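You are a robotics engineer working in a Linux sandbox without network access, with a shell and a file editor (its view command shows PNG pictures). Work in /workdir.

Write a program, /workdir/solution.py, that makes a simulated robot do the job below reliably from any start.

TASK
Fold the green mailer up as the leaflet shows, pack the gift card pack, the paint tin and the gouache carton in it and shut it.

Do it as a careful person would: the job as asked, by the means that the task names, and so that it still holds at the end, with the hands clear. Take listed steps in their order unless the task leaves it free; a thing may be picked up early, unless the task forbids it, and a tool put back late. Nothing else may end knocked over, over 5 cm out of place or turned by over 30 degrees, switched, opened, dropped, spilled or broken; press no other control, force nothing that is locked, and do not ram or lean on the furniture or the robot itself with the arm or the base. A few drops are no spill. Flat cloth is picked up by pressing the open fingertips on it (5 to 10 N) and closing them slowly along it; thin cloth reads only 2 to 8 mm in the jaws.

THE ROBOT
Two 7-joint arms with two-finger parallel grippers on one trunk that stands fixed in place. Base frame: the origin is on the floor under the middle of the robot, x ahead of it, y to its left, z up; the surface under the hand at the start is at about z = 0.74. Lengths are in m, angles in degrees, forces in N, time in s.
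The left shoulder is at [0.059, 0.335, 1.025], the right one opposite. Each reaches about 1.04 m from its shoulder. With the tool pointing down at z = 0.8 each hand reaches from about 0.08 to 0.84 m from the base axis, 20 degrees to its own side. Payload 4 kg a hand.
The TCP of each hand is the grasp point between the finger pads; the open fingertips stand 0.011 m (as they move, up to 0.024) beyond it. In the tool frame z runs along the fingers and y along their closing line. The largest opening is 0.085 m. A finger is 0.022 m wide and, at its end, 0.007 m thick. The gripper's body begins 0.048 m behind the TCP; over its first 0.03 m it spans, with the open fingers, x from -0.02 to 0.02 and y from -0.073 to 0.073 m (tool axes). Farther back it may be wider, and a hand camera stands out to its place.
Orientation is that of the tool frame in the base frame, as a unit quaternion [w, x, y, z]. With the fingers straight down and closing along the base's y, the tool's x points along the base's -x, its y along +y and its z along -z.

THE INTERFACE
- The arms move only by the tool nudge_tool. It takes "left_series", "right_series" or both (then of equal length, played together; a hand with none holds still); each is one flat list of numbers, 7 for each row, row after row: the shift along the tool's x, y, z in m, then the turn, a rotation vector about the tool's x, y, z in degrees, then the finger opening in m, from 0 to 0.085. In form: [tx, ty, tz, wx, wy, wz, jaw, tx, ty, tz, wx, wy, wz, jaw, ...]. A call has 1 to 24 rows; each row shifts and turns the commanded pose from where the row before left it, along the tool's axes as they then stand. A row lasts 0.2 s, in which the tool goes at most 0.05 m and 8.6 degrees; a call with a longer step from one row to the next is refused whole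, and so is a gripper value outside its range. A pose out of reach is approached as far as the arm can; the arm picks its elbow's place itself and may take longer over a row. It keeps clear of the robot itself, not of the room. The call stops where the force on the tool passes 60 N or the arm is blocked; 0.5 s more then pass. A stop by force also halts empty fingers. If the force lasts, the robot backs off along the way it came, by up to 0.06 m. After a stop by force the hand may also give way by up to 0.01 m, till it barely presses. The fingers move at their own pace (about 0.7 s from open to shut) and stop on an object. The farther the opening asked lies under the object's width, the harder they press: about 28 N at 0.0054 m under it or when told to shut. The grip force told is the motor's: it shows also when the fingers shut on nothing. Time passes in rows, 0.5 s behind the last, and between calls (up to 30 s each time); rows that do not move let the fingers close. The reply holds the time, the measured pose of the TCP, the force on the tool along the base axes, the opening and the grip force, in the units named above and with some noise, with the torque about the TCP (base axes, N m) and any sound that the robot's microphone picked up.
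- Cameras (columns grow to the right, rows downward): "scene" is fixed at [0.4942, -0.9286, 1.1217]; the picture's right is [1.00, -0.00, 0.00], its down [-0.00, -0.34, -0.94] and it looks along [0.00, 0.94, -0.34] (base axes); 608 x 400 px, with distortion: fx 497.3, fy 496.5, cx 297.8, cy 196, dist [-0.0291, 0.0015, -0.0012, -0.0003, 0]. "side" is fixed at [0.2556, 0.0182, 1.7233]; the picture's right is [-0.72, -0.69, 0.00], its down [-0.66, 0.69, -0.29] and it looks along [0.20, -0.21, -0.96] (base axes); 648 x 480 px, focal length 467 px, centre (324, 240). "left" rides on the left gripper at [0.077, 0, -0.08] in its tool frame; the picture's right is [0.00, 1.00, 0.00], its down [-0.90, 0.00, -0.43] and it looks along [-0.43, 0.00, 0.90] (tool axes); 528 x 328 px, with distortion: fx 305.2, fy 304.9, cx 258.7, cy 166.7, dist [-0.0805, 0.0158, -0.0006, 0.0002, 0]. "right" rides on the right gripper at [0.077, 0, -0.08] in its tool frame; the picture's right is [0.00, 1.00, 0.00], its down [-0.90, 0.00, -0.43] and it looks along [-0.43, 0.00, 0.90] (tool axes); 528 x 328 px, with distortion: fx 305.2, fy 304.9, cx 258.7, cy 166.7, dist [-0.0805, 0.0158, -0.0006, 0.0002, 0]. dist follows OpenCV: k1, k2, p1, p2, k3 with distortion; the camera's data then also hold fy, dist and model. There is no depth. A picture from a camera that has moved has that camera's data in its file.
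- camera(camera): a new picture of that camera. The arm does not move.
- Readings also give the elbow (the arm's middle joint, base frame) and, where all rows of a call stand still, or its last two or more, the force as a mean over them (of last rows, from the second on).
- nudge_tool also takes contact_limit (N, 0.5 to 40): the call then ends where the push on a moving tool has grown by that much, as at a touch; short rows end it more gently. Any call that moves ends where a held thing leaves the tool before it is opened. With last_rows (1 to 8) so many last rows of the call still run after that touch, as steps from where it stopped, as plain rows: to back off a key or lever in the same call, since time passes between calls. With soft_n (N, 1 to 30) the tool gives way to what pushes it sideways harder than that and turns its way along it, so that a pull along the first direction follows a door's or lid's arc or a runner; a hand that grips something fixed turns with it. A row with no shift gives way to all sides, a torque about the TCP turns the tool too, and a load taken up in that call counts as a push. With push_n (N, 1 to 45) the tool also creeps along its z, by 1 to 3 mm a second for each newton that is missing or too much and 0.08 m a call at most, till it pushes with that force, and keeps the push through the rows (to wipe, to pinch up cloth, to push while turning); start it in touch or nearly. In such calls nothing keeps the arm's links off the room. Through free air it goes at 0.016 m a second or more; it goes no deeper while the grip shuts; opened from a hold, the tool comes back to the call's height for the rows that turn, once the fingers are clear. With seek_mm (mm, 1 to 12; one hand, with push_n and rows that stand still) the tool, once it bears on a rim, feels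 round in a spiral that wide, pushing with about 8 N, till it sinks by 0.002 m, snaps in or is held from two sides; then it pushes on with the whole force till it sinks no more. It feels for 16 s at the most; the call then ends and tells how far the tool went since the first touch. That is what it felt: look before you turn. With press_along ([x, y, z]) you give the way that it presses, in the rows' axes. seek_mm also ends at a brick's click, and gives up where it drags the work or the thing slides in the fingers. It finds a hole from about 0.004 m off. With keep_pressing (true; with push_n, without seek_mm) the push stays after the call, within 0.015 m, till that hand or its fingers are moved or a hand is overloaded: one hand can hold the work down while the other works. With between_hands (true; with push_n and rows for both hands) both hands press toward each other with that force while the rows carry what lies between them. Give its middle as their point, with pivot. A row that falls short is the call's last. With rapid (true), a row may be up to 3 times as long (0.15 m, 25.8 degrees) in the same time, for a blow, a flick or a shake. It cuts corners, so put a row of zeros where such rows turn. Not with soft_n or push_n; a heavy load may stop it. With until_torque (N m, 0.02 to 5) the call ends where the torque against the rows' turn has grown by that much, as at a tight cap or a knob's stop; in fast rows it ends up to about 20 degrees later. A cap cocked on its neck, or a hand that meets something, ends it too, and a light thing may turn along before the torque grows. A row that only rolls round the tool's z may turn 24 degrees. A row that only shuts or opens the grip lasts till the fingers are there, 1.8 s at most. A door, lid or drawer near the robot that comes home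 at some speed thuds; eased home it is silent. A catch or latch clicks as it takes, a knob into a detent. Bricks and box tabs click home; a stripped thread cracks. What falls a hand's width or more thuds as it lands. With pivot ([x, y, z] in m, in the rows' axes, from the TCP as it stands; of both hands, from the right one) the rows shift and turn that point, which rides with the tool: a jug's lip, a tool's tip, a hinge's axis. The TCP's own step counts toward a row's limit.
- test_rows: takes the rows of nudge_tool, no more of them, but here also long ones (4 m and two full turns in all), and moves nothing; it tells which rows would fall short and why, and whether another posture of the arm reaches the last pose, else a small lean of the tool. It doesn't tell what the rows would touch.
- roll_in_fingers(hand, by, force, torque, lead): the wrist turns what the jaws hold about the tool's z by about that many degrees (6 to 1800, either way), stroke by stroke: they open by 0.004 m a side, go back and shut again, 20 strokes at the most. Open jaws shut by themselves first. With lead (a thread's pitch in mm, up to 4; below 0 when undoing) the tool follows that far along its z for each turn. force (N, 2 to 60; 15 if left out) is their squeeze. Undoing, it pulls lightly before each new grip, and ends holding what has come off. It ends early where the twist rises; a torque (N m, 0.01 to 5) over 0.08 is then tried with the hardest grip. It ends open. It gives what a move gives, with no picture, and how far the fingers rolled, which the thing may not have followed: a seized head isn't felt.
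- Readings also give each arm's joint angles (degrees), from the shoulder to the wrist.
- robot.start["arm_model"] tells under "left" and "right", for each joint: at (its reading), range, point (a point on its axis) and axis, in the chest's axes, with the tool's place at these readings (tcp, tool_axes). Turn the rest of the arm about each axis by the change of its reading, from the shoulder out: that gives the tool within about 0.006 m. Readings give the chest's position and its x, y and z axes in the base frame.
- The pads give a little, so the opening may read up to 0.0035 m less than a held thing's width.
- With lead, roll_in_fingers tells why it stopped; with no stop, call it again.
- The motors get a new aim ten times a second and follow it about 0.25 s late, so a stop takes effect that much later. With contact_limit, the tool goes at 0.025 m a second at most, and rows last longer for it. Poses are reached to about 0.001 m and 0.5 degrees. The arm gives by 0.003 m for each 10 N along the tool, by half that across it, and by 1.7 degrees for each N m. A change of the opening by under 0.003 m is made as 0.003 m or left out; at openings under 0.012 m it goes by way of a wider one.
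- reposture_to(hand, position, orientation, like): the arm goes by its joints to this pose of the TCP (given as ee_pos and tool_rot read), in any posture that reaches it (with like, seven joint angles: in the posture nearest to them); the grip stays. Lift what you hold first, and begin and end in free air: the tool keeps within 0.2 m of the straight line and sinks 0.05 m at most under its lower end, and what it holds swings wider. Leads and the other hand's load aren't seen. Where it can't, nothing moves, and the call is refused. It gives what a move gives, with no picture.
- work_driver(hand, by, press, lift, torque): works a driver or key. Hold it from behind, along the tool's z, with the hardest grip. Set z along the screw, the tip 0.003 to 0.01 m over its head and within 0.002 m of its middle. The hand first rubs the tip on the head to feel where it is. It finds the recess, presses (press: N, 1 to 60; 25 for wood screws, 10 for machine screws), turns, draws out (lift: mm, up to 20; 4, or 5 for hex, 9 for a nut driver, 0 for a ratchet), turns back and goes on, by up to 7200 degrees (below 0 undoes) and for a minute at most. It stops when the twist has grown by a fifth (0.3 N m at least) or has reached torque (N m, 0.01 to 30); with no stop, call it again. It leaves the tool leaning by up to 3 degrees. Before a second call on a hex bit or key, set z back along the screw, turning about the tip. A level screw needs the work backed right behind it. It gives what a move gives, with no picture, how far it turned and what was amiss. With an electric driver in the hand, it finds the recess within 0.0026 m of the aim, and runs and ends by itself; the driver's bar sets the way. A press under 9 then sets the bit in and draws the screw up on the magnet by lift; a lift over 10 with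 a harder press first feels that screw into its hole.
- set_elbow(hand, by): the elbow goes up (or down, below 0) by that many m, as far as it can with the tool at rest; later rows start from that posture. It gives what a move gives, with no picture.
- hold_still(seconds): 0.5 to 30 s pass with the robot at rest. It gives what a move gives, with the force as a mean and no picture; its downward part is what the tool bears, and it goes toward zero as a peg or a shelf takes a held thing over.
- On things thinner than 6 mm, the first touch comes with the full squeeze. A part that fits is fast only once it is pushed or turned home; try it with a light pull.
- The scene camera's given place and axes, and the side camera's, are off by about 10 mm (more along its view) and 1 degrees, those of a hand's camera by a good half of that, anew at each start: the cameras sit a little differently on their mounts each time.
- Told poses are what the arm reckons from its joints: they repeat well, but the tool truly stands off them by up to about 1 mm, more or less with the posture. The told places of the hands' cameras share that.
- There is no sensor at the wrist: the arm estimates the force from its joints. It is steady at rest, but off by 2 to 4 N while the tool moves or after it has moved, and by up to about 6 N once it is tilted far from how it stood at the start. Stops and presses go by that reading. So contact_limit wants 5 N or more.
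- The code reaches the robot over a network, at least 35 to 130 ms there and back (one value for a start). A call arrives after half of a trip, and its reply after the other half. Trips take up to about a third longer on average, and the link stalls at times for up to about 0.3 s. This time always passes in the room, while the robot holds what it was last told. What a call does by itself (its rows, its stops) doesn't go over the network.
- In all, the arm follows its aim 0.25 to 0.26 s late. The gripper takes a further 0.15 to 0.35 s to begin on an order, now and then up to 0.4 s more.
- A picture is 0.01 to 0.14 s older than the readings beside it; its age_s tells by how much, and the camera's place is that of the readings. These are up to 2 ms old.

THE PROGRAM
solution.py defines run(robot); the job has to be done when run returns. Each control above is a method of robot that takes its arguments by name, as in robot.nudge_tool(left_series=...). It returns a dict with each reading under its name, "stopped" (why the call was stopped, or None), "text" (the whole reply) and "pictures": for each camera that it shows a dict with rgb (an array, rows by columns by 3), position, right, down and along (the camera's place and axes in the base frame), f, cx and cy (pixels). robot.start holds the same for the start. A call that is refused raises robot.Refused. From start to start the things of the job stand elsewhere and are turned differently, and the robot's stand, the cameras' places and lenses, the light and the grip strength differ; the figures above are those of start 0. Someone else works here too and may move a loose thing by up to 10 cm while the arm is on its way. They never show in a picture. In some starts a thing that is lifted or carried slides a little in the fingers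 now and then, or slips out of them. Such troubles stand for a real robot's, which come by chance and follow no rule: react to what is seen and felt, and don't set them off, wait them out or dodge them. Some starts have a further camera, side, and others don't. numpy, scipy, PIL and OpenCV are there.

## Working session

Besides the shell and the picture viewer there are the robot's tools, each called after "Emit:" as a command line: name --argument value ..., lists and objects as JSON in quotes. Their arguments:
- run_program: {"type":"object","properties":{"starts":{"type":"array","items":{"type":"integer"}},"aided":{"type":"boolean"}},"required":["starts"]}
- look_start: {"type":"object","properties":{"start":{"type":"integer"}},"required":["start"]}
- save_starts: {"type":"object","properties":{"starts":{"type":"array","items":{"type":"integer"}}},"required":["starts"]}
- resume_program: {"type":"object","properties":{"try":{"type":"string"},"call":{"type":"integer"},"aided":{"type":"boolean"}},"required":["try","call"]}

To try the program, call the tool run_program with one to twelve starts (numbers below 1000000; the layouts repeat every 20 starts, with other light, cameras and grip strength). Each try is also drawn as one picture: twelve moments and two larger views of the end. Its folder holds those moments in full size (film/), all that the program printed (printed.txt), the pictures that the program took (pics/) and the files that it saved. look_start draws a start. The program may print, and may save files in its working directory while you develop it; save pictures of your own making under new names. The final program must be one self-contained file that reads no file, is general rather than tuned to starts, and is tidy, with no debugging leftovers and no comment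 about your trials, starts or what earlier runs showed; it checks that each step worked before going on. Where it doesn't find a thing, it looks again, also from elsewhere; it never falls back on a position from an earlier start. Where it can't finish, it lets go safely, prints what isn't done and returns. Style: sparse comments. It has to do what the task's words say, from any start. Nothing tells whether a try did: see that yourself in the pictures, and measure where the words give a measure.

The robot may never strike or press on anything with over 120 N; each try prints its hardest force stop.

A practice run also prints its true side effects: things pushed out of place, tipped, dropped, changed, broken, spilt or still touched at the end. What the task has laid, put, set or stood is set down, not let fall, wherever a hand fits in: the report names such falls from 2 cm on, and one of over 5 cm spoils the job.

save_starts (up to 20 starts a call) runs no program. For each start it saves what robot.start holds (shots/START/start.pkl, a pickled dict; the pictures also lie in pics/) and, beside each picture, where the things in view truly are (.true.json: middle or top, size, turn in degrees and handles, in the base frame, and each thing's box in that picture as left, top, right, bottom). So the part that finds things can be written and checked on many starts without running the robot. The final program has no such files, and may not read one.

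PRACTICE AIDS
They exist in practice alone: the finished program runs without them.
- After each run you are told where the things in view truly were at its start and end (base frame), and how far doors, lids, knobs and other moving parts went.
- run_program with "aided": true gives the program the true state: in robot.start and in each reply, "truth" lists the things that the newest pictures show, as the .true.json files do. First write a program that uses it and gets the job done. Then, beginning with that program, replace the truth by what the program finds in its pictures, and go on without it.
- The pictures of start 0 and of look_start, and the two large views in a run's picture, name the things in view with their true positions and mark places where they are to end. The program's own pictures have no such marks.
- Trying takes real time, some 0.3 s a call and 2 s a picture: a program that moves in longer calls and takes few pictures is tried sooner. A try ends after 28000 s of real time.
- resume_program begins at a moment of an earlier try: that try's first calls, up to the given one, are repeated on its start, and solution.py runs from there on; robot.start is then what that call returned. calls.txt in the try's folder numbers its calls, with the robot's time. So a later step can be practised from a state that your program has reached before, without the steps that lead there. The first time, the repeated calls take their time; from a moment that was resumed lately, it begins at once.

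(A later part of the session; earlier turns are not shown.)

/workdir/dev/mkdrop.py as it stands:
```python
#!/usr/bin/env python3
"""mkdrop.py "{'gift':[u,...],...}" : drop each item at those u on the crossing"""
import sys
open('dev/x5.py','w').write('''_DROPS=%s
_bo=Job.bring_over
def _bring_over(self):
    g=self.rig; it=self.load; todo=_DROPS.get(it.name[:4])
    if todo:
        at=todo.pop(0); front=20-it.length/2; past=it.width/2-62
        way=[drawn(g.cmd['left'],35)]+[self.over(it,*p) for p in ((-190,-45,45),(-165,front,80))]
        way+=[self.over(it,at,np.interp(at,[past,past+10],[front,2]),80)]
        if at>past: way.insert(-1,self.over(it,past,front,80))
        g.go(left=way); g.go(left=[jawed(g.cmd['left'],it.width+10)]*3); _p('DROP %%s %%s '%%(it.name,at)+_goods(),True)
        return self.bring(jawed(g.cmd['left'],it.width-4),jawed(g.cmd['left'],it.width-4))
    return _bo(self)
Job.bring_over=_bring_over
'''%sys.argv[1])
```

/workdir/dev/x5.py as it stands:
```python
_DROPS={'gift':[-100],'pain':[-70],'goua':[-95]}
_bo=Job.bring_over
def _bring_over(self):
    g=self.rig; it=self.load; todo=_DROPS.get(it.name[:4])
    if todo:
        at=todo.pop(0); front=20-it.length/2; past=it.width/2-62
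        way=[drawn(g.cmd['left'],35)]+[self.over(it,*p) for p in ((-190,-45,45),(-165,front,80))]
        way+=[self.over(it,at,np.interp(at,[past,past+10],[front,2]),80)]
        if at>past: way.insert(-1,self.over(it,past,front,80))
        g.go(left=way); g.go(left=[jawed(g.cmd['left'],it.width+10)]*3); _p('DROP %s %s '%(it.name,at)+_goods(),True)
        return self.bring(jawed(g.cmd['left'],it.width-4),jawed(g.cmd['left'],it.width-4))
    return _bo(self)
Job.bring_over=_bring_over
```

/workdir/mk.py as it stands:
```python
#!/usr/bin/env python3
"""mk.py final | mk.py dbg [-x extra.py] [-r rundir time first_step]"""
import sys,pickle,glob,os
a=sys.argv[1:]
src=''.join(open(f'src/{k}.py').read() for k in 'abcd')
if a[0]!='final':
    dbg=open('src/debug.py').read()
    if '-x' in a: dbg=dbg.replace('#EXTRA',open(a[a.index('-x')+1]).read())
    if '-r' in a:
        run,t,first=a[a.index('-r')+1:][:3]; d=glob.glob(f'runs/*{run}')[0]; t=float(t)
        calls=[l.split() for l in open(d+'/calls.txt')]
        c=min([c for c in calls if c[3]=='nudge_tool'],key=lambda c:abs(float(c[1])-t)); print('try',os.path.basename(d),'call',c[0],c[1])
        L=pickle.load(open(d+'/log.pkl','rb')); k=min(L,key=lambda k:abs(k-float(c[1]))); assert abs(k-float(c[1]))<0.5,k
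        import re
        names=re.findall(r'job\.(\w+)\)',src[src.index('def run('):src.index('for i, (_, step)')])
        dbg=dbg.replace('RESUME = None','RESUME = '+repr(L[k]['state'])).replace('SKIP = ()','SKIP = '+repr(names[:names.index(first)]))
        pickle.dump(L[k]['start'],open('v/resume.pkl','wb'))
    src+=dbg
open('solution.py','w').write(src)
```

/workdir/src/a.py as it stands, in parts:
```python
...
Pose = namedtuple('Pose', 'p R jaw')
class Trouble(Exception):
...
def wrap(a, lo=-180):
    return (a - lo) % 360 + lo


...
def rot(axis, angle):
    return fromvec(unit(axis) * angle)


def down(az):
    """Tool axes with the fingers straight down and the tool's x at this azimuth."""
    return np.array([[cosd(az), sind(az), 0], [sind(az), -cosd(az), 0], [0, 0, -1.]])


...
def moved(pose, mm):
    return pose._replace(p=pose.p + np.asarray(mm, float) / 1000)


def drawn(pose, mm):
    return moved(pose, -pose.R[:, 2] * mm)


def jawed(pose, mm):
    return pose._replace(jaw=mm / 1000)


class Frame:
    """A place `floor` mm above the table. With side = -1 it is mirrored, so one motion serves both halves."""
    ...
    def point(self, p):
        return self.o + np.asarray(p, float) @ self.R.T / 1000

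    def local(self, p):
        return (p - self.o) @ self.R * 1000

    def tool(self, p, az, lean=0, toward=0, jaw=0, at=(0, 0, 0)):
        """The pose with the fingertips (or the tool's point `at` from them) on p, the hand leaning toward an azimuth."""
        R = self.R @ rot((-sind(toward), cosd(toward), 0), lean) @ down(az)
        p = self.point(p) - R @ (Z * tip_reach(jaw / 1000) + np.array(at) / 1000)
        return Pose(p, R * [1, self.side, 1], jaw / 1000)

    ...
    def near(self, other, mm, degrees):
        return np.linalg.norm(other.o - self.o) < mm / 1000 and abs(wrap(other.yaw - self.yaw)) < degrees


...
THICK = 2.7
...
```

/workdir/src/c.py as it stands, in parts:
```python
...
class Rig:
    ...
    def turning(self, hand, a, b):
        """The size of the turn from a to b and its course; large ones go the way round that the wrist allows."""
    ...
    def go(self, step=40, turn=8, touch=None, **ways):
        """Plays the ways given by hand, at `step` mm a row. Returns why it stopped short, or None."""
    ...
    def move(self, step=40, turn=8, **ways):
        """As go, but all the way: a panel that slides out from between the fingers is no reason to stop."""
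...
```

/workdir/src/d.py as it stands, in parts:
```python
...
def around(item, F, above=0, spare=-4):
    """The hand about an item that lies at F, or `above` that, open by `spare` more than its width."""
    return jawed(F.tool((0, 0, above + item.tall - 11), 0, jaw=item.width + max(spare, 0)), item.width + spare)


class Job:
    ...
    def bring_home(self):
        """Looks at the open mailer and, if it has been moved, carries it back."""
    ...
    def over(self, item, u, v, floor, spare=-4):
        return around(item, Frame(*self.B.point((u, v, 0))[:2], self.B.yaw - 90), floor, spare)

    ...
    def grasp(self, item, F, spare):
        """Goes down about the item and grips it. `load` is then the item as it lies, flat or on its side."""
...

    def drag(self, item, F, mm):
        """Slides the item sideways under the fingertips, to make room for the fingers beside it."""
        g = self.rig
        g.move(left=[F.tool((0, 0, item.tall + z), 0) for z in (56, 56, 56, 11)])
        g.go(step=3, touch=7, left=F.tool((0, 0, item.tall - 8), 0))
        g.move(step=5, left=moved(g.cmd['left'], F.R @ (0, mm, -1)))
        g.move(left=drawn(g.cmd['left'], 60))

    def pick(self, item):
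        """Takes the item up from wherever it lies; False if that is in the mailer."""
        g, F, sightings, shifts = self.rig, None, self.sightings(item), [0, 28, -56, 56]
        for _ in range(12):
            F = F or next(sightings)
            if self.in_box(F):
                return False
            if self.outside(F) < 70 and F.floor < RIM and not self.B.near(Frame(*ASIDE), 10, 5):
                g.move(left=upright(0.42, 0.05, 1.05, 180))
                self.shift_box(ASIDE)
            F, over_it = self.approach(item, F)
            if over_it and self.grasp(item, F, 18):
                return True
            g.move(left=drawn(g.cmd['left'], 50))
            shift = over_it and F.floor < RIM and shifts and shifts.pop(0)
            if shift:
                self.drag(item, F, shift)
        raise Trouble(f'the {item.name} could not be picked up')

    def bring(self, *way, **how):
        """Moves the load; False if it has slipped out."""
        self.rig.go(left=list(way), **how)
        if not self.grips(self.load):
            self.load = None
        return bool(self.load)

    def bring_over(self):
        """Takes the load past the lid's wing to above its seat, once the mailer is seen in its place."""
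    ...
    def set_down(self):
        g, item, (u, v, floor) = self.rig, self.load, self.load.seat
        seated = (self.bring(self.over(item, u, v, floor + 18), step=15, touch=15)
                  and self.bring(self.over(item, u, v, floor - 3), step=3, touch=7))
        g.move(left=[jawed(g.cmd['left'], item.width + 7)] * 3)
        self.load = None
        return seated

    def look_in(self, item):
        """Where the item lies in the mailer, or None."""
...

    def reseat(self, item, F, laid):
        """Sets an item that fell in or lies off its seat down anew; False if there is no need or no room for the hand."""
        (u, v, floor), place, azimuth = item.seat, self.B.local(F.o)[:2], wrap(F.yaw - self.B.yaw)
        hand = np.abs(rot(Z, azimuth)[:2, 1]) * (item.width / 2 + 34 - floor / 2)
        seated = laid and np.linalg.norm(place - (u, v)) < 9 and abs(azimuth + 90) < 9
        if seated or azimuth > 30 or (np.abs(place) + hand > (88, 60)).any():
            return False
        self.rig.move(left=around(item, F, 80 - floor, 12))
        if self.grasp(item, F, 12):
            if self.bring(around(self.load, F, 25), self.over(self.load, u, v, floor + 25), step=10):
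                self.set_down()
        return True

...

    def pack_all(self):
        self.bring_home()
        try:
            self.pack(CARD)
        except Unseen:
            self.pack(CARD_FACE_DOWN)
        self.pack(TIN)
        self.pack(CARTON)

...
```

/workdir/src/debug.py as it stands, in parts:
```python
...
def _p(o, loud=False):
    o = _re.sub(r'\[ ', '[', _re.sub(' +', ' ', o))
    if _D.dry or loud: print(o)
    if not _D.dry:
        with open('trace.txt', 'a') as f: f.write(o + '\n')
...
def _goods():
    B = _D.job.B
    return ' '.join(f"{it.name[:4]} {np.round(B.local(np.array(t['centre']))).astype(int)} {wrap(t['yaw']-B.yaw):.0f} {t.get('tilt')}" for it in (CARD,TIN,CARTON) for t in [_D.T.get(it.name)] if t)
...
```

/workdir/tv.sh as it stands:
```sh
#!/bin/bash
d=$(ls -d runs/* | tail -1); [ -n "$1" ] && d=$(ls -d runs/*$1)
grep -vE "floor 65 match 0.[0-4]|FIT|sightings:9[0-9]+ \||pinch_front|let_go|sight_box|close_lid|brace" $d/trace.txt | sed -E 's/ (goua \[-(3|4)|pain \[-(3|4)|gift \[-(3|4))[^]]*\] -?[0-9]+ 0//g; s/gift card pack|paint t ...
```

Emit:
run_program --starts '[117,118,103,100]' --aided true

```text
start 117: the program ran to its end; ended at 582 s after 314 calls; force stops 0; side effects: none; picture: runs/074_start117/film.png
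truly, at the start (base frame, m): green mailer middle [0.487, -0.17, 0.741], turned -63.0 degrees; gift card pack middle [0.464, 0.161, 0.752], turned -83.0 degrees; green mailer inside top [0.491, -0.168, 0.743], turned -63.0 degrees; paint tin middle [0.375, 0.147, 0.752], turned -78.0 degrees; gouache carton middle [0.546, 0.173, 0.753], turned -79.0 degrees; goods tray middle [0.459, 0.16, 0.745], turned -81.0 degrees; green mailer back wall middle [0.563, -0.132, 0.741], turned to -0.0 degrees (shut 90.0, open 0.0); green mailer right outer wall middle [0.541, -0.277, 0.741], turned to -0.0 degrees (shut 90.0, open 0.0); green mailer front wall middle [0.411, -0.209, 0.741], turned to 0.0 degrees (shut 90.0, open 0.0); green mailer right back ear middle [0.611, -0.23, 0.741], turned to 0.0 degrees (shut 90.0, open 0.0); green mailer left outer wall middle [0.433, -0.063, 0.741], turned to -0.0 degrees (shut 90.0, open 0.0); green mailer left back ear middle [0.513, -0.035, 0.741], turned to 0.0 degrees (shut 90.0, open 0.0); green mailer right wall top middle [0.557, -0.309, 0.741], turned to 0.0 degrees (shut 90.0, open 0.0); green mailer right front ear middle [0.461, -0.305, 0.741], turned to -0.0 degrees (shut 90.0, open 0.0); green mailer lid middle [0.638, -0.094, 0.741], turned to -0.0 degrees (shut 90.0, open 0.0); green mailer left front ear middle [0.363, -0.111, 0.741], turned to -0.0 degrees (shut 90.0, open 0.0)
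truly, at the end (base frame, m): green mailer middle [0.42, -0.205, 0.741], turned -90.0 degrees; gift card pack middle [0.422, -0.229, 0.751], turned -179.0 degrees; green mailer inside top [0.424, -0.205, 0.743], turned -90.0 degrees; paint tin middle [0.421, -0.238, 0.767], turned -180.0 degrees; gouache carton middle [0.42, -0.171, 0.752], turned -179.0 degrees; green mailer left wall top middle [0.42, -0.12, 0.804], turned to 91.4 degrees (shut 90.0, open 0.0); green mailer left outer wall middle [0.42, -0.117, 0.773], turned to 89.6 degrees (shut 90.0, open 0.0); green mailer right wall top middle [0.421, -0.291, 0.804], turned to 91.8 degrees (shut 90.0, open 0.0); green mailer left lid wing middle [0.421, -0.132, 0.779], turned to 98.0 degrees (shut 90.0, open 0.0); green mailer left inner wall middle [0.42, -0.124, 0.773], turned to 88.0 degrees (shut 90.0, open 0.0); green mailer left front ear middle [0.389, -0.12, 0.772], turned to 89.5 degrees (shut 90.0, open 0.0); green mailer left back ear middle [0.45, -0.12, 0.771], turned to 89.5 degrees (shut 90.0, open 0.0); green mailer right front ear middle [0.39, -0.291, 0.772], turned to 89.5 degrees (shut 90.0, open 0.0); green mailer right outer wall middle [0.421, -0.294, 0.773], turned to 89.6 degrees (shut 90.0, open 0.0); green mailer right lid wing middle [0.422, -0.279, 0.779], turned to 97.6 degrees (shut 90.0, open 0.0); green mailer right inner wall middle [0.421, -0.287, 0.773], turned to 87.6 degrees (shut 90.0, open 0.0)
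truly, parts that move: green mailer back wall turns from 90 (shut) to 0 (open) degrees: -0 at the start, -0 to 162 on the way, 91.1 at the end; green mailer right outer wall turns from 90 (shut) to 0 (open) degrees: -0 at the start, -0 to 90.4 on the way, 89.6 at the end; green mailer front wall turns from 90 (shut) to 0 (open) degrees: 0 at the start, 0 to 105 on the way, 89.2 at the end; green mailer right back ear turns from 90 (shut) to 0 (open) degrees: 0 at the start, -76.8 to 154.8 on the way, 89.5 at the end; green mailer left outer wall turns from 90 (shut) to 0 (open) degrees: -0 at the start, -0 to 90.4 on the way, 89.6 at the end; green mailer left back ear turns from 90 (shut) to 0 (open) degrees: 0 at the start, -76.8 to 152.9 on the way, 89.5 at the end; green mailer right wall top turns from 90 (shut) to 0 (open) degrees: 0 at the start, 0 to 99 on the way, 91.8 at the end; green mailer right front ear turns from 90 (shut) to 0 (open) degrees: -0 at the start, -0 to 155.1 on the way, 89.5 at the end
The mailer is folded, packed and shut.
END | box 2,-0,-1 llw=98 rlw=98 gift [26 1 11] -90 0 pain [35 0 27] -91 0 goua [-32 0 12] -90 0

start 118: the program ran to its end; ended at 567 s after 301 calls; force stops 0; side effects: none; picture: runs/074_start118/film.png
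truly, at the start (base frame, m): green mailer middle [0.416, -0.098, 0.741], turned -71.0 degrees; gift card pack middle [0.486, 0.291, 0.752], turned -78.0 degrees; green mailer inside top [0.42, -0.096, 0.743], turned -71.0 degrees; paint tin middle [0.398, 0.269, 0.752], turned -73.0 degrees; gouache carton middle [0.566, 0.311, 0.753], turned -74.0 degrees; goods tray middle [0.481, 0.29, 0.745], turned -76.0 degrees; green mailer left outer wall middle [0.377, 0.016, 0.741], turned to -0.0 degrees (shut 90.0, open 0.0); green mailer left front ear middle [0.301, -0.022, 0.741], turned to -0.0 degrees (shut 90.0, open 0.0); green mailer front wall middle [0.335, -0.125, 0.741], turned to 0.0 degrees (shut 90.0, open 0.0); green mailer left wall top middle [0.365, 0.049, 0.741], turned to 0.0 degrees (shut 90.0, open 0.0); green mailer left back ear middle [0.46, 0.033, 0.741], turned to 0.0 degrees (shut 90.0, open 0.0); green mailer back wall middle [0.497, -0.07, 0.741], turned to -0.0 degrees (shut 90.0, open 0.0); green mailer left inner wall middle [0.354, 0.081, 0.741], turned to 0.0 degrees (shut 90.0, open 0.0); green mailer right front ear middle [0.372, -0.228, 0.741], turned to -0.0 degrees (shut 90.0, open 0.0); green mailer right outer wall middle [0.455, -0.211, 0.741], turned to -0.0 degrees (shut 90.0, open 0.0); green mailer left lid wing middle [0.543, 0.053, 0.741], turned to 0.0 degrees (shut 90.0, open 0.0)
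truly, at the end (base frame, m): green mailer middle [0.421, -0.208, 0.741], turned -90.0 degrees; gift card pack middle [0.421, -0.234, 0.751], turned 180.0 degrees; green mailer inside top [0.425, -0.208, 0.743], turned -90.0 degrees; paint tin middle [0.423, -0.24, 0.767], turned -180.0 degrees; gouache carton middle [0.421, -0.175, 0.752], turned 180.0 degrees; green mailer left wall top middle [0.421, -0.123, 0.804], turned to 91.7 degrees (shut 90.0, open 0.0); green mailer left outer wall middle [0.421, -0.12, 0.773], turned to 89.6 degrees (shut 90.0, open 0.0); green mailer right wall top middle [0.421, -0.294, 0.804], turned to 92.7 degrees (shut 90.0, open 0.0); green mailer left lid wing middle [0.422, -0.135, 0.779], turned to 98.0 degrees (shut 90.0, open 0.0); green mailer left inner wall middle [0.421, -0.127, 0.773], turned to 87.7 degrees (shut 90.0, open 0.0); green mailer left front ear middle [0.391, -0.123, 0.772], turned to 89.5 degrees (shut 90.0, open 0.0); green mailer left back ear middle [0.451, -0.123, 0.771], turned to 89.5 degrees (shut 90.0, open 0.0); green mailer right outer wall middle [0.421, -0.297, 0.773], turned to 89.6 degrees (shut 90.0, open 0.0); green mailer right lid wing middle [0.422, -0.282, 0.779], turned to 97.7 degrees (shut 90.0, open 0.0); green mailer right inner wall middle [0.421, -0.29, 0.773], turned to 86.6 degrees (shut 90.0, open 0.0); green mailer right back ear middle [0.45, -0.294, 0.771], turned to 89.5 degrees (shut 90.0, open 0.0)
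truly, parts that move: green mailer left outer wall turns from 90 (shut) to 0 (open) degrees: -0 at the start, -0 to 90.4 on the way, 89.6 at the end; green mailer left front ear turns from 90 (shut) to 0 (open) degrees: -0 at the start, -0 to 157.7 on the way, 89.5 at the end; green mailer front wall turns from 90 (shut) to 0 (open) degrees: 0 at the start, 0 to 104.7 on the way, 89.4 at the end; green mailer left wall top turns from 90 (shut) to 0 (open) degrees: 0 at the start, 0 to 99.7 on the way, 91.7 at the end; green mailer left back ear turns from 90 (shut) to 0 (open) degrees: 0 at the start, -77 to 154.8 on the way, 89.5 at the end; green mailer back wall turns from 90 (shut) to 0 (open) degrees: -0 at the start, -0 to 162.1 on the way, 91 at the end; green mailer left inner wall turns from 90 (shut) to 0 (open) degrees: 0 at the start, 0 to 109.8 on the way, 87.7 at the end; green mailer right front ear turns from 90 (shut) to 0 (open) degrees: -0 at the start, -0 to 157.1 on the way, 89.5 at the end
The mailer is folded, packed and shut.
END | box 2,1,-0 llw=98 rlw=98 gift [28 1 11] -90 0 pain [34 3 27] -90 0 goua [-31 1 12] -90 0

start 103: the program ran to its end; ended at 576 s after 301 calls; force stops 0; side effects: none; picture: runs/074_start103/film.png
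truly, at the start (base frame, m): green mailer middle [0.411, -0.177, 0.741], turned -102.0 degrees; gift card pack middle [0.469, 0.169, 0.752], turned -89.0 degrees; green mailer inside top [0.415, -0.178, 0.743], turned -102.0 degrees; paint tin middle [0.379, 0.165, 0.752], turned -84.0 degrees; gouache carton middle [0.552, 0.173, 0.753], turned -85.0 degrees; green mailer back wall middle [0.494, -0.195, 0.741], turned to -0.0 degrees (shut 90.0, open 0.0); green mailer lid middle [0.576, -0.213, 0.741], turned to -0.0 degrees (shut 90.0, open 0.0); green mailer left back ear middle [0.516, -0.089, 0.741], turned to 0.0 degrees (shut 90.0, open 0.0); goods tray middle [0.464, 0.169, 0.745], turned -87.0 degrees; green mailer left lid wing middle [0.598, -0.115, 0.741], turned to 0.0 degrees (shut 90.0, open 0.0); green mailer right back ear middle [0.47, -0.301, 0.741], turned to 0.0 degrees (shut 90.0, open 0.0); green mailer right lid wing middle [0.556, -0.311, 0.741], turned to 0.0 degrees (shut 90.0, open 0.0); green mailer left outer wall middle [0.436, -0.06, 0.741], turned to -0.0 degrees (shut 90.0, open 0.0); green mailer tuck flap middle [0.655, -0.23, 0.741], turned to -0.0 degrees (shut 90.0, open 0.0); green mailer left wall top middle [0.443, -0.026, 0.741], turned to 0.0 degrees (shut 90.0, open 0.0); green mailer right outer wall middle [0.386, -0.295, 0.741], turned to -0.0 degrees (shut 90.0, open 0.0)
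truly, at the end (base frame, m): green mailer middle [0.42, -0.21, 0.741], turned -90.0 degrees; gift card pack middle [0.422, -0.234, 0.751], turned 180.0 degrees; green mailer inside top [0.424, -0.21, 0.743], turned -90.0 degrees; paint tin middle [0.425, -0.241, 0.767], turned -180.0 degrees; gouache carton middle [0.424, -0.176, 0.752], turned 180.0 degrees; green mailer left wall top middle [0.42, -0.125, 0.805], turned to 87.8 degrees (shut 90.0, open 0.0); green mailer left outer wall middle [0.42, -0.121, 0.773], turned to 89.6 degrees (shut 90.0, open 0.0); green mailer right wall top middle [0.419, -0.295, 0.805], turned to 88.0 degrees (shut 90.0, open 0.0); green mailer left inner wall middle [0.42, -0.129, 0.774], turned to 91.6 degrees (shut 90.0, open 0.0); green mailer left lid wing middle [0.421, -0.136, 0.779], turned to 98.3 degrees (shut 90.0, open 0.0); green mailer left front ear middle [0.389, -0.125, 0.772], turned to 89.5 degrees (shut 90.0, open 0.0); green mailer left back ear middle [0.449, -0.125, 0.771], turned to 89.5 degrees (shut 90.0, open 0.0); green mailer right front ear middle [0.389, -0.295, 0.772], turned to 89.5 degrees (shut 90.0, open 0.0); green mailer right outer wall middle [0.419, -0.299, 0.773], turned to 89.6 degrees (shut 90.0, open 0.0); green mailer right lid wing middle [0.421, -0.284, 0.779], turned to 97.1 degrees (shut 90.0, open 0.0); green mailer right inner wall middle [0.419, -0.291, 0.774], turned to 91.3 degrees (shut 90.0, open 0.0)
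truly, parts that move: green mailer back wall turns from 90 (shut) to 0 (open) degrees: -0 at the start, -0 to 162 on the way, 91.2 at the end; green mailer lid turns from 90 (shut) to 0 (open) degrees: -0 at the start, -59.6 to 91.3 on the way, 91.3 at the end; green mailer left back ear turns from 90 (shut) to 0 (open) degrees: 0 at the start, -76.9 to 155.6 on the way, 89.5 at the end; green mailer left lid wing turns from 90 (shut) to 0 (open) degrees: 0 at the start, 0 to 172 on the way, 98.3 at the end; green mailer right back ear turns from 90 (shut) to 0 (open) degrees: 0 at the start, -76.9 to 153.9 on the way, 89.5 at the end; green mailer right lid wing turns from 90 (shut) to 0 (open) degrees: 0 at the start, 0 to 170.1 on the way, 97.1 at the end; green mailer left outer wall turns from 90 (shut) to 0 (open) degrees: -0 at the start, -0 to 90.4 on the way, 89.6 at the end; green mailer tuck flap turns from 90 (shut) to 0 (open) degrees: -0 at the start, -5.4 to 114.3 on the way, 88.3 at the end
The mailer is folded, packed and shut.
END | box 1,-0,-0 llw=98 rlw=97 gift [25 2 11] -90 0 pain [32 5 27] -90 0 goua [-33 4 12] -90 0

start 100: the program ran to its end; ended at 585 s after 315 calls; force stops 0; side effects: none; picture: runs/074_start100/film.png
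truly, at the start (base frame, m): green mailer middle [0.42, -0.192, 0.741], turned -130.0 degrees; gift card pack middle [0.451, 0.145, 0.752], turned -82.0 degrees; green mailer inside top [0.423, -0.194, 0.743], turned -130.0 degrees; paint tin middle [0.362, 0.129, 0.752], turned -77.0 degrees; gouache carton middle [0.533, 0.159, 0.753], turned -78.0 degrees; green mailer back wall middle [0.485, -0.247, 0.741], turned to -0.0 degrees (shut 90.0, open 0.0); green mailer lid middle [0.549, -0.301, 0.741], turned to -0.0 degrees (shut 90.0, open 0.0); green mailer left back ear middle [0.554, -0.163, 0.741], turned to 0.0 degrees (shut 90.0, open 0.0); green mailer right back ear middle [0.414, -0.329, 0.741], turned to 0.0 degrees (shut 90.0, open 0.0); green mailer left lid wing middle [0.614, -0.224, 0.741], turned to 0.0 degrees (shut 90.0, open 0.0); green mailer right lid wing middle [0.485, -0.378, 0.741], turned to 0.0 degrees (shut 90.0, open 0.0); green mailer left outer wall middle [0.497, -0.1, 0.741], turned to -0.0 degrees (shut 90.0, open 0.0); goods tray middle [0.446, 0.144, 0.745], turned -80.0 degrees; green mailer right outer wall middle [0.343, -0.283, 0.741], turned to -0.0 degrees (shut 90.0, open 0.0); green mailer tuck flap middle [0.611, -0.352, 0.741], turned to -0.0 degrees (shut 90.0, open 0.0); green mailer front wall middle [0.355, -0.137, 0.741], turned to 0.0 degrees (shut 90.0, open 0.0)
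truly, at the end (base frame, m): green mailer middle [0.421, -0.21, 0.741], turned -90.0 degrees; gift card pack middle [0.421, -0.23, 0.751], turned -180.0 degrees; green mailer inside top [0.425, -0.21, 0.743], turned -90.0 degrees; paint tin middle [0.421, -0.237, 0.767], turned -180.0 degrees; gouache carton middle [0.42, -0.174, 0.752], turned 180.0 degrees; green mailer left wall top middle [0.421, -0.125, 0.804], turned to 91.8 degrees (shut 90.0, open 0.0); green mailer left outer wall middle [0.421, -0.121, 0.773], turned to 89.6 degrees (shut 90.0, open 0.0); green mailer right wall top middle [0.421, -0.295, 0.804], turned to 90.8 degrees (shut 90.0, open 0.0); green mailer left lid wing middle [0.422, -0.136, 0.779], turned to 97.8 degrees (shut 90.0, open 0.0); green mailer left inner wall middle [0.421, -0.128, 0.773], turned to 87.6 degrees (shut 90.0, open 0.0); green mailer left front ear middle [0.39, -0.125, 0.772], turned to 89.5 degrees (shut 90.0, open 0.0); green mailer left back ear middle [0.45, -0.125, 0.771], turned to 89.5 degrees (shut 90.0, open 0.0); green mailer right front ear middle [0.39, -0.295, 0.772], turned to 89.5 degrees (shut 90.0, open 0.0); green mailer right outer wall middle [0.421, -0.298, 0.773], turned to 89.6 degrees (shut 90.0, open 0.0); green mailer right lid wing middle [0.422, -0.283, 0.779], turned to 98.9 degrees (shut 90.0, open 0.0); green mailer right inner wall middle [0.421, -0.291, 0.773], turned to 88.6 degrees (shut 90.0, open 0.0)
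truly, parts that move: green mailer back wall turns from 90 (shut) to 0 (open) degrees: -0 at the start, -0 to 162 on the way, 91 at the end; green mailer lid turns from 90 (shut) to 0 (open) degrees: -0 at the start, -59.7 to 91.5 on the way, 91.5 at the end; green mailer left back ear turns from 90 (shut) to 0 (open) degrees: 0 at the start, -76.6 to 155.1 on the way, 89.5 at the end; green mailer right back ear turns from 90 (shut) to 0 (open) degrees: 0 at the start, -76.6 to 157.8 on the way, 89.5 at the end; green mailer left lid wing turns from 90 (shut) to 0 (open) degrees: 0 at the start, 0 to 172 on the way, 97.8 at the end; green mailer right lid wing turns from 90 (shut) to 0 (open) degrees: 0 at the start, 0 to 171.6 on the way, 98.9 at the end; green mailer left outer wall turns from 90 (shut) to 0 (open) degrees: -0 at the start, -0 to 90.4 on the way, 89.6 at the end; green mailer right outer wall turns from 90 (shut) to 0 (open) degrees: -0 at the start, -0 to 90.4 on the way, 89.6 at the end
The mailer is folded, packed and shut.
END | box 2,1,-0 llw=98 rlw=99 gift [22 1 11] -90 0 pain [29 1 27] -90 0 goua [-34 0 12] -90 0
```

```bash
cd /workdir && for s in 117 118 103 100; do echo == $s; grep -n "NOTE\|ELBOW\|T=" runs/074_start$s/trace.txt | grep -v "click" | cut -c1-210 | tail -12; done; ./tv.sh 074_start117 | sed -n '/sightings/,$p' | head -40
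```

```text
== 117
141: NOTE 156 ['stopped in row 5 (right hand): the held thing left the tool; the commanded pose is now the measured one']
200: NOTE 211 ['stopped in row 1 (left hand): the held thing left the tool; the commanded pose is now the measured one']
297: NOTE 296 ['stopped in row 2 (right hand): the held thing left the tool; the commanded pose is now the measured one']
301: NOTE 299 ['stopped in row 1 (right hand): the held thing left the tool; the commanded pose is now the measured one']
== 118
73: NOTE 89 ['stopped in row 3 (right hand): the held thing left the tool; the commanded pose is now the measured one']
77: NOTE 92 ['stopped in row 3 (right hand): the held thing left the tool; the commanded pose is now the measured one']
283: NOTE 286 ['stopped in row 1 (right hand): the held thing left the tool; the commanded pose is now the measured one']
== 103
== 100
73: NOTE 89 ['stopped in row 3 (right hand): the held thing left the tool; the commanded pose is now the measured one']
77: NOTE 92 ['stopped in row 3 (right hand): the held thing left the tool; the commanded pose is now the measured one']
119: NOTE 133 ['stopped in row 3 (left hand): the held thing left the tool; the commanded pose is now the measured one']
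 ITEM sightings:982  floor 4 match 0.90 at [0.464 0.162] -82 truth-fit [0.4 -0.6 8. ] -1 tilt 0
[205] approach:1014 | l [-371 46 109] w=78.5
 ITEM approach:1015  floor 4 match 0.93 at [0.464 0.162] -84 truth-fit [0.4 -0.5 8. ] 1 tilt 0
[207] approach:1014 | l [-372 45 40] w=78.5
 ITEM approach:1015  floor 4 match 0.93 at [0.464 0.163] -84 truth-fit [1.9 -0.7 8. ] 1 tilt 0
[209] grasp:999 | l [-371 46 9] w=72.3
[210] grasp:1004 | l [-371 46 9] w=54.1
 NOTE 211 ['stopped in row 1 (left hand): the held thing left the tool; the commanded pose is now the measured one']
[211] bring_over:1062 | l [-371 46 44] w=50.2
[212] look_in:1089 | l [-371 46 79] w=50.2
[213] look_in:1091 | l [20 -31 105] w=61.1
 ITEM look_in:1092  floor 2.7 match 0.11 at [0.383 -0.118] -200 truth-fit [17.4 -290.6 9.3] -64 tilt 0
[215] pack:1116 | l [-190 -55 105] w=61.1
 ITEM sightings:982  floor 4 match 0.90 at [0.466 0.162] -84 truth-fit [0.5 -0.1 8. ] 0 tilt 0
[219] approach:1014 | l [-372 46 109] w=77.9
 ITEM approach:1015  floor 4 match 0.92 at [0.466 0.162] -84 truth-fit [0.5 -0.1 8. ] 0 tilt 0
[221] approach:1014 | l [-372 46 39] w=77.9
 ITEM approach:1015  floor 4 match 0.93 at [0.466 0.163] -84 truth-fit [2. -0.2 8. ] 0 tilt 0
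[223] grasp:999 | l [-372 45 9] w=71.9
[224] grasp:1004 | l [-371 46 9] w=54.1
[225] bring_over:1062 | l [-372 46 45] w=54.1
[226] bring_over:1062 | l [-190 -45 50] w=54.1 gift [-191 -46 54] -89 0
[228] bring_over:1065 | l [20 2 85] w=54.1 gift [19 1 88] -90 0
[230] set_down:1079 | l [19 2 25] w=54.1 gift [19 1 28] -90 0
[231] set_down:1080 | l [20 3 8] e=[0 1 3] w=54.1 gift [19 2 11] -90 0
[232] set_down:1081 | l [20 2 9] w=61.1 gift [20 1 11] -90 0
[233] look_in:1089 | l [20 2 82] w=61.1 gift [20 1 11] -90 0
[234] look_in:1091 | l [19 -30 105] w=61.1 gift [20 1 11] -90 0
 ITEM look_in:1092  floor 2.7 match 0.86 at [0.422 -0.229] -178 truth-fit [1. 1. 8.3] -2 tilt 0
[236] pack:1116 | l [-191 -56 105] w=61.1 gift [20 1 11] -90 0
 ITEM sightings:982  floor 4 match 0.95 at [0.376 0.146] -78 truth-fit [-0.7 -0.9 8. ] 0 tilt 0
[240] approach:1014 | l [-357 -46 109] w=73.9 gift [20 1 11] -90 0
 ITEM approach:1015  floor 4 match 0.92 at [0.374 0.148] -78 truth-fit [1.1 0.3 8. ] 0 tilt 0
[242] approach:1014 | l [-358 -48 40] w=74.2 gift [20 1 11] -90 0
 ITEM approach:1015  floor 4 match 0.91 at [0.376 0.146] -78 truth-fit [-0.7 -0.9 8. ] 0 tilt 0
[244] grasp:999 | l [-358 -48 9] e=[0 -3 -1] w=68.0 gift [20 1 11] -90 0
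[245] grasp:1004 | l [-358 -48 10] e=[0 -3 0] w=50.2 gift [20 1 11] -90 0
[246] bring_over:1062 | l [-358 -48 46] e=[0 -3 1] w=50.2 gift [20 1 11] -90 0
[247] bring_over:1062 | l [-190 -47 52] w=50.2 gift [20 1 11] -90 0 pain [-191 -49 55] -90 0
[249] bring_over:1065 | l [28 1 86] w=50.2 gift [20 1 11] -90 0 pain [28 0 89] -90 0
```

```bash
cd /workdir && cat > dev/x6.py <<'E'
_DROPS={'gift':[0.35,0.8],'pain':[0.3,1.0],'goua':[0.25,0.6]}
_bo=Job.bring_over
def _bring_over(self):
    g=self.rig; it=self.load; todo=_DROPS.get(it.name[:4])
    if todo:
        t=todo.pop(0); a=drawn(g.cmd['left'],35); b=self.over(it,-190,-45,45)
        turn=g.turning('left',a,b)[1]
        g.go(left=[a,Pose(a.p+(b.p-a.p)*t,turn(t),a.jaw)]); g.go(left=[jawed(g.cmd['left'],it.width+10)]*3); _p('DROP %s %s '%(it.name,t)+_goods(),True)
        return self.bring(jawed(g.cmd['left'],it.width-4),jawed(g.cmd['left'],it.width-4))
    return _bo(self)
Job.bring_over=_bring_over
E
./mk.py dbg -x dev/x6.py -r 055_start29 391.4 pack_all
```

```text
try 055_start29 call 193 391.4
```

Emit:
resume_program --try "055_start29" --call 193 --aided true

```text
start 29: the program ran to its end; ended at 742 s after 245 calls; force stops 0; side effects: none; picture: runs/075_start29/film.png
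truly, at the start (base frame, m): green mailer middle [0.4, -0.213, 0.741], turned -118.0 degrees; gift card pack middle [0.437, 0.161, 0.752], turned -78.0 degrees; green mailer inside top [0.404, -0.215, 0.743], turned -118.0 degrees; paint tin middle [0.35, 0.14, 0.752], turned -73.0 degrees; gouache carton middle [0.518, 0.181, 0.753], turned -74.0 degrees; goods tray middle [0.433, 0.16, 0.745], turned -76.0 degrees; green mailer back wall middle [0.476, -0.254, 0.741], turned to -0.0 degrees (shut 90.0, open 0.0); green mailer left back ear middle [0.526, -0.157, 0.741], turned to 0.0 degrees (shut 90.0, open 0.0); green mailer lid middle [0.55, -0.293, 0.741], turned to -0.0 degrees (shut 90.0, open 0.0); green mailer left lid wing middle [0.597, -0.205, 0.741], turned to 0.0 degrees (shut 90.0, open 0.0); green mailer left outer wall middle [0.457, -0.108, 0.741], turned to -0.0 degrees (shut 90.0, open 0.0); green mailer right back ear middle [0.424, -0.349, 0.741], turned to 0.0 degrees (shut 90.0, open 0.0); green mailer right lid wing middle [0.503, -0.382, 0.741], turned to 0.0 degrees (shut 90.0, open 0.0); green mailer left inner wall middle [0.489, -0.047, 0.741], turned to 0.0 degrees (shut 90.0, open 0.0); green mailer left wall top middle [0.473, -0.077, 0.741], turned to 0.0 degrees (shut 90.0, open 0.0); green mailer tuck flap middle [0.621, -0.331, 0.741], turned to -0.0 degrees (shut 90.0, open 0.0)
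truly, at the end (base frame, m): green mailer middle [0.421, -0.209, 0.741], turned -89.0 degrees; gift card pack middle [0.422, -0.23, 0.751], turned -180.0 degrees; green mailer inside top [0.425, -0.209, 0.743], turned -89.0 degrees; paint tin middle [0.425, -0.236, 0.767], turned 180.0 degrees; gouache carton middle [0.424, -0.175, 0.752], turned -180.0 degrees; green mailer left wall top middle [0.421, -0.124, 0.805], turned to 89.6 degrees (shut 90.0, open 0.0); green mailer left outer wall middle [0.421, -0.121, 0.773], turned to 89.6 degrees (shut 90.0, open 0.0); green mailer right wall top middle [0.422, -0.294, 0.805], turned to 89.5 degrees (shut 90.0, open 0.0); green mailer left lid wing middle [0.422, -0.135, 0.779], turned to 96.8 degrees (shut 90.0, open 0.0); green mailer left inner wall middle [0.421, -0.128, 0.774], turned to 89.8 degrees (shut 90.0, open 0.0); green mailer right outer wall middle [0.422, -0.298, 0.773], turned to 89.6 degrees (shut 90.0, open 0.0); green mailer right lid wing middle [0.423, -0.283, 0.779], turned to 97.4 degrees (shut 90.0, open 0.0); green mailer right inner wall middle [0.422, -0.291, 0.774], turned to 89.8 degrees (shut 90.0, open 0.0); green mailer lid middle [0.422, -0.209, 0.802], turned to 91.4 degrees (shut 90.0, open 0.0); green mailer tuck flap middle [0.37, -0.21, 0.772], turned to 88.2 degrees (shut 90.0, open 0.0); green mailer front wall middle [0.367, -0.21, 0.773], turned to 89.3 degrees (shut 90.0, open 0.0)
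truly, parts that move: green mailer back wall turns from 90 (shut) to 0 (open) degrees: -0 at the start, -0 to 91.2 on the way, 91.1 at the end; green mailer left back ear turns from 90 (shut) to 0 (open) degrees: 0 at the start, 0 to 90.1 on the way, 90 at the end; green mailer lid turns from 90 (shut) to 0 (open) degrees: -0 at the start, -29.3 to 91.4 on the way, 91.4 at the end; green mailer left lid wing turns from 90 (shut) to 0 (open) degrees: 0 at the start, 0 to 96.9 on the way, 96.8 at the end; green mailer left outer wall turns from 90 (shut) to 0 (open) degrees: -0 at the start, -0 to 90.4 on the way, 89.6 at the end; green mailer right back ear turns from 90 (shut) to 0 (open) degrees: 0 at the start, 0 to 89.5 on the way, 89.5 at the end; green mailer right lid wing turns from 90 (shut) to 0 (open) degrees: 0 at the start, 0 to 97.5 on the way, 97.4 at the end; green mailer left inner wall turns from 90 (shut) to 0 (open) degrees: 0 at the start, 0 to 89.8 on the way, 89.8 at the end
DROP gift card pack 0.35 gift [-309 -4 17] -27 6 pain [-350 -70 12] 17 0 goua [-391 98 13] 16 0
DROP gift card pack 0.8 gift [-213 -35 8] -76 0 pain [-352 -72 12] 16 0 goua [-392 96 13] 15 0
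DROP paint tin 0.3 gift [23 1 11] -90 0 pain [-311 -61 16] -23 5 goua [-392 96 13] 15 0
DROP paint tin 1.0 gift [23 1 11] -90 0 pain [-194 -47 8] -85 0 goua [-392 96 13] 15 0
DROP gouache carton 0.25 gift [23 1 11] -90 0 pain [29 4 27] -91 0 goua [-342 61 17] -12 5
DROP gouache carton 0.6 gift [23 1 11] -90 0 pain [29 4 27] -91 0 goua [-251 -3 9] -57 0
The mailer is folded, packed and shut.
END | box 1,-1,0 llw=97 l=91 rlw=97 tf=88 gift [22 0 11] -91 0 pain [28 3 27] -91 0 goua [-33 3 12] -91 0
```

```bash
cd /workdir && ./tv.sh | grep -E "ITEM sight|ITEM look|DROP|grasp|drag|NOTE|pick|shift|PROUD|END" | cut -c1-150
```

```text
 ITEM sightings:982  floor 4 match 0.92 at [0.439 0.162] -80 truth-fit [0.1 -2.1 8. ] 2 tilt 0
[10] grasp:999 | l [-373 19 9] w=72.5
[11] grasp:1004 | l [-373 19 9] w=53.9
DROP  0.35 gift [-309 -4 17] -27 6
 ITEM look_in:1092  floor 2.7 match 0.12 at [0.387 -0.292] -22 truth-fit [-120. 373.2 14.3] 85 tilt 6
 ITEM sightings:982  floor 4 match 0.93 at [0.416 0.1 ] -116 truth-fit [1.1 -0. 13. ] -1 tilt 6
[26] grasp:999 | l [-312 -1 21] e=[-1 1 12] T=[-0.27 0.13 0.08] w=72.5 gift [-309 -4 17] -27 6
[27] pick:1042 | l [-312 -1 70] w=72.5 gift [-309 -4 17] -27 6
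[32] grasp:999 | l [-312 -3 21] e=[0 1 12] T=[-0.37 0.13 -0.07] w=72.5 gift [-309 -4 17] -27 6
[33] pick:1042 | l [-312 -4 71] w=72.5 gift [-309 -4 17] -27 6
[34] drag:1024 | l [-312 -5 32] w=0.0 gift [-309 -4 17] -27 6
[35] drag:1025 | l [-312 -5 26] e=[0 -1 14] w=0.0 gift [-309 -4 17] -27 6
[36] drag:1026 | l [-300 22 27] w=0.0 gift [-299 19 19] -26 0
[37] drag:1027 | l [-301 21 85] w=0.0 gift [-300 18 18] -27 7
[40] pick:1042 | l [-311 -4 159] w=78.0 gift [-300 18 18] -27 7
[45] grasp:999 | l [-302 21 8] w=71.9 gift [-300 18 18] -27 7
[46] grasp:1004 | l [-302 22 11] w=54.8 gift [-300 21 19] -25 7
DROP  0.8 gift [-213 -35 8] -76 0
 ITEM look_in:1092  floor 2.7 match 0.13 at [0.383 -0.29 ] -168 truth-fit [-63. -286.7 5.3] 2 tilt 0
 ITEM sightings:982  floor 4 match 0.09 at [0.33 0.133] -166 truth-fit [-22.4 139.6 4. ] 0 tilt 0
 ITEM sightings:982  floor 4 match 0.91 at [0.386 0.002] -168 truth-fit [1.4 -0.8 4. ] 2 tilt 0
[65] grasp:999 | l [-214 -34 9] w=72.5 gift [-213 -35 8] -76 0
[66] grasp:1004 | l [-214 -34 9] w=53.9 gift [-214 -35 8] -76 0
 NOTE 70 ['stopped in row 7 (left hand): the held thing left the tool; the commanded pose is now the measured one']
 ITEM look_in:1092  floor 2.7 match 0.53 at [0.437 -0.132] -86 truth-fit [8.8 -39.7 70.3] 85 tilt 2
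 ITEM look_in:1092  floor 65 match 0.88 at [0.401 -0.144] -182 truth-fit [3. -0.4 8. ] 1 tilt 2
 ITEM sightings:982  floor 4 match 0.09 at [0.33 0.134] -166 truth-fit [0.7 285.8 69. ] -15 tilt 2
 ITEM sightings:982  floor 4 match 0.76 at [0.412 -0.174] -180 truth-fit [14. -31.5 69. ] -1 tilt 2
 ITEM sightings:982  floor 65 match 0.90 at [0.399 -0.144] -182 truth-fit [1.5 -0.4 8. ] 1 tilt 2
[85] grasp:999 | l [-67 -20 71] w=72.5 gift [-67 -22 73] -91 2
[86] grasp:1004 | l [-66 -20 72] w=54.5 gift [-67 -22 73] -91 2
 ITEM look_in:1092  floor 2.7 match 0.90 at [0.424 -0.233] -178 truth-fit [2.5 -0.6 8.3] -2 tilt 0
 ITEM sightings:982  floor 4 match 0.83 at [0.351 0.14 ] -74 truth-fit [-2.1 -2. 8. ] 0 tilt 0
[106] grasp:999 | l [-349 -71 10] w=68.4 gift [23 1 11] -90 0
[107] grasp:1004 | l [-348 -71 11] w=49.9 gift [23 1 11] -90 0
DROP  0.3 gift [23 1 11] -90 0 pain [-311 -61 16] -23 5
 ITEM look_in:1092  floor 18.7 match 0.02 at [0.54 -0.08] -88 truth-fit [-187.7 -175.1 -2.7] -25 tilt 5
 ITEM sightings:982  floor 4 match 0.93 at [0.361 0.102] -114 truth-fit [1.3 -1.6 12. ] 1 tilt 5
[122] grasp:999 | l [-310 -61 10] w=68.4 gift [23 1 11] -90 0 pain [-311 -61 16] -23 5
[123] grasp:1004 | l [-309 -61 10] w=50.8 gift [23 1 11] -90 0 pain [-311 -61 17] -23 5
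DROP  1.0 gift [23 1 11] -90 0 pain [-194 -47 8] -85 0
 ITEM look_in:1092  floor 18.7 match 0.05 at [0.539 -0.144] -190 truth-fit [185.6 -96.7 -10.7] 15 tilt 0
 ITEM sightings:982  floor 4 match 0.03 at [0.704 0.439] -122 truth-fit [561.5 -40. 4. ] -53 tilt 0
 ITEM sightings:982  floor 4 match 0.91 at [0.374 -0.017] -174 truth-fit [1.4 -1.2 4. ] -1 tilt 0
[141] grasp:999 | l [-195 -49 10] w=68.4 gift [23 1 11] -90 0 pain [-194 -47 8] -85 0
[142] grasp:1004 | l [-194 -49 10] w=49.9 gift [23 1 11] -90 0 pain [-195 -47 9] -84 0
 ITEM look_in:1092  floor 18.7 match 0.93 at [0.426 -0.238] -180 truth-fit [2.5 1. 8.3] -1 tilt 0
 ITEM sightings:982  floor 4 match 0.80 at [0.517 0.181] -74 truth-fit [-1.2 -0.7 9. ] -1 tilt 0
[162] grasp:999 | l [-392 96 11] w=44.4 gift [23 1 11] -90 0 pain [29 4 27] -91 0
[163] grasp:1004 | l [-391 96 11] w=25.5 gift [23 1 11] -90 0 pain [29 4 27] -91 0
DROP  0.25 gift [23 1 11] -90 0 pain [29 4 27] -91 0 goua [-342 61 17] -12 5
 ITEM look_in:1092  floor 2.7 match 0.14 at [0.386 -0.172] -84 truth-fit [-292.4 126.3 14.3] -18 tilt 5
 ITEM sightings:982  floor 4 match 0.87 at [0.483 0.132] -102 truth-fit [-0.2 -1.6 13. ] 0 tilt 5
[178] grasp:999 | l [-342 61 11] w=44.1 gift [23 1 11] -90 0 pain [29 4 27] -91 0 goua [-342 61 17] -12 5
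[179] grasp:1004 | l [-342 61 12] w=26.1 gift [23 1 11] -90 0 pain [29 4 27] -91 0 goua [-342 61 17] -12 5
DROP  0.6 gift [23 1 11] -90 0 pain [29 4 27] -91 0 goua [-251 -3 9] -57 0
 ITEM look_in:1092  floor 2.7 match 0.12 at [0.384 -0.174] -88 truth-fit [-213.2 40. 6.3] -59 tilt 0
 ITEM sightings:982  floor 4 match 0.18 at [0.411 0.055] -154 truth-fit [0.3 15.4 5. ] 7 tilt 0
 ITEM sightings:982  floor 4 match 0.85 at [0.416 0.04 ] -146 truth-fit [-1. -0.5 5. ] -1 tilt 0
[198] grasp:999 | l [-250 -3 12] w=44.1 gift [23 1 11] -90 0 pain [29 4 27] -91 0 goua [-251 -3 9] -57 0
[199] grasp:1004 | l [-250 -4 12] w=25.5 gift [23 1 11] -90 0 pain [29 4 27] -91 0 goua [-251 -3 10] -58 0
 ITEM look_in:1092  floor 2.7 match 0.78 at [0.43 -0.176] -182 truth-fit [5.5 0.7 9.3] 2 tilt 0
 ITEM look_in:1092  floor 65 match 0.51 at [0.39 -0.175] -184 truth-fit [-33.6 -0.3 -53. ] 4 tilt 0
 PROUD -1.7
END | box 1,-1,0 llw=97 l=91 rlw=97 tf=88 gift [22 0 11] -91 0 pain [28 3 27] -91 0
```

```bash
cd /workdir && cp -r src src_075 && python3 - <<'E'
d=open('src/d.py').read()
old=d[d.index('    def drag(self'):d.index('    def pick(self')]
d=d.replace(old,'''    def drag(self, item, F, shift):
        """Slides the item under the fingertips by `shift` (mm, in F), to make room for the fingers beside it."""
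        g = self.rig
        g.move(left=[F.tool((0, 0, item.tall + 60), 0)] * 3)
        g.go(step=3, touch=7, left=F.tool((0, 0, item.tall - 8), 0))
        g.move(step=5, left=moved(g.cmd['left'], F.R @ shift - Z))
        g.move(left=drawn(g.cmd['left'], 60))

''').replace("self.drag(item, F, shift)\n        raise","self.drag(item, F, shift * Y)\n        raise")
old=d[d.index('    def reseat(self'):d.index('    def pack_all(self')]
d=d.replace(old,'''    def leave_box(self, item):
        self.rig.move(left=[self.over(item, u, -55, 100, 7) for u in (-40, -190)])

    def on_seat(self, item, F):
        return F.near(Frame(*self.B.point(item.seat)[:2], self.B.yaw - 90, floor=F.floor), 9, 9)

    def reseat(self, item, F):
        """Sets an item that lies in the mailer down anew, or else draws it away from the walls. True if set down."""
        g, (u, v, floor) = self.rig, item.seat
        place, azimuth = self.B.local(F.o)[:2], wrap(F.yaw - self.B.yaw)
        hand = np.abs(rot(Z, azimuth)[:2, 1]) * (item.width / 2 + 34 - floor / 2)
        if azimuth < 30 and (np.abs(place) + hand < (88, 60)).all():
            g.move(left=around(item, F, 80 - floor, 12))
            if self.grasp(item, F, 12):
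                way = around(self.load, F, 25), self.over(self.load, u, v, floor + 25)
                return self.bring(*way, step=10) and self.set_down()
            g.move(left=drawn(g.cmd['left'], 60))
        tip = Frame(*self.B.point((*np.clip(place, (-50, -30), (50, 10)), 0))[:2], self.B.yaw - 90, floor=THICK)
        self.drag(item, tip, tip.R.T @ self.B.R @ (*np.clip((u, v) - place, -25, 25), 0))
        self.leave_box(item)
        self.bring_home()
        return False

    def pack(self, item):
        for _ in range(4):
            picked = self.pick(item)
            laid = picked and self.bring_over() and self.set_down()
            F = self.look_in(item)
            inside = F or laid or not picked
            for _ in range(3):
                if F and not (laid and self.on_seat(item, F)):
                    laid = self.reseat(item, F)
                    F = self.look_in(item)
            self.leave_box(item)
            if inside:
                return
        raise Trouble(f'the {item.name} could not be packed')

''')
open('src/d.py','w').write(d)
E
python3 dev/mkdrop.py "{'gift':[-45],'pain':[-45],'goua':[-55]}" && ./mk.py dbg -x dev/x5.py -r 055_start29 391.4 pack_all
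```

```text
try 055_start29 call 193 391.4
```

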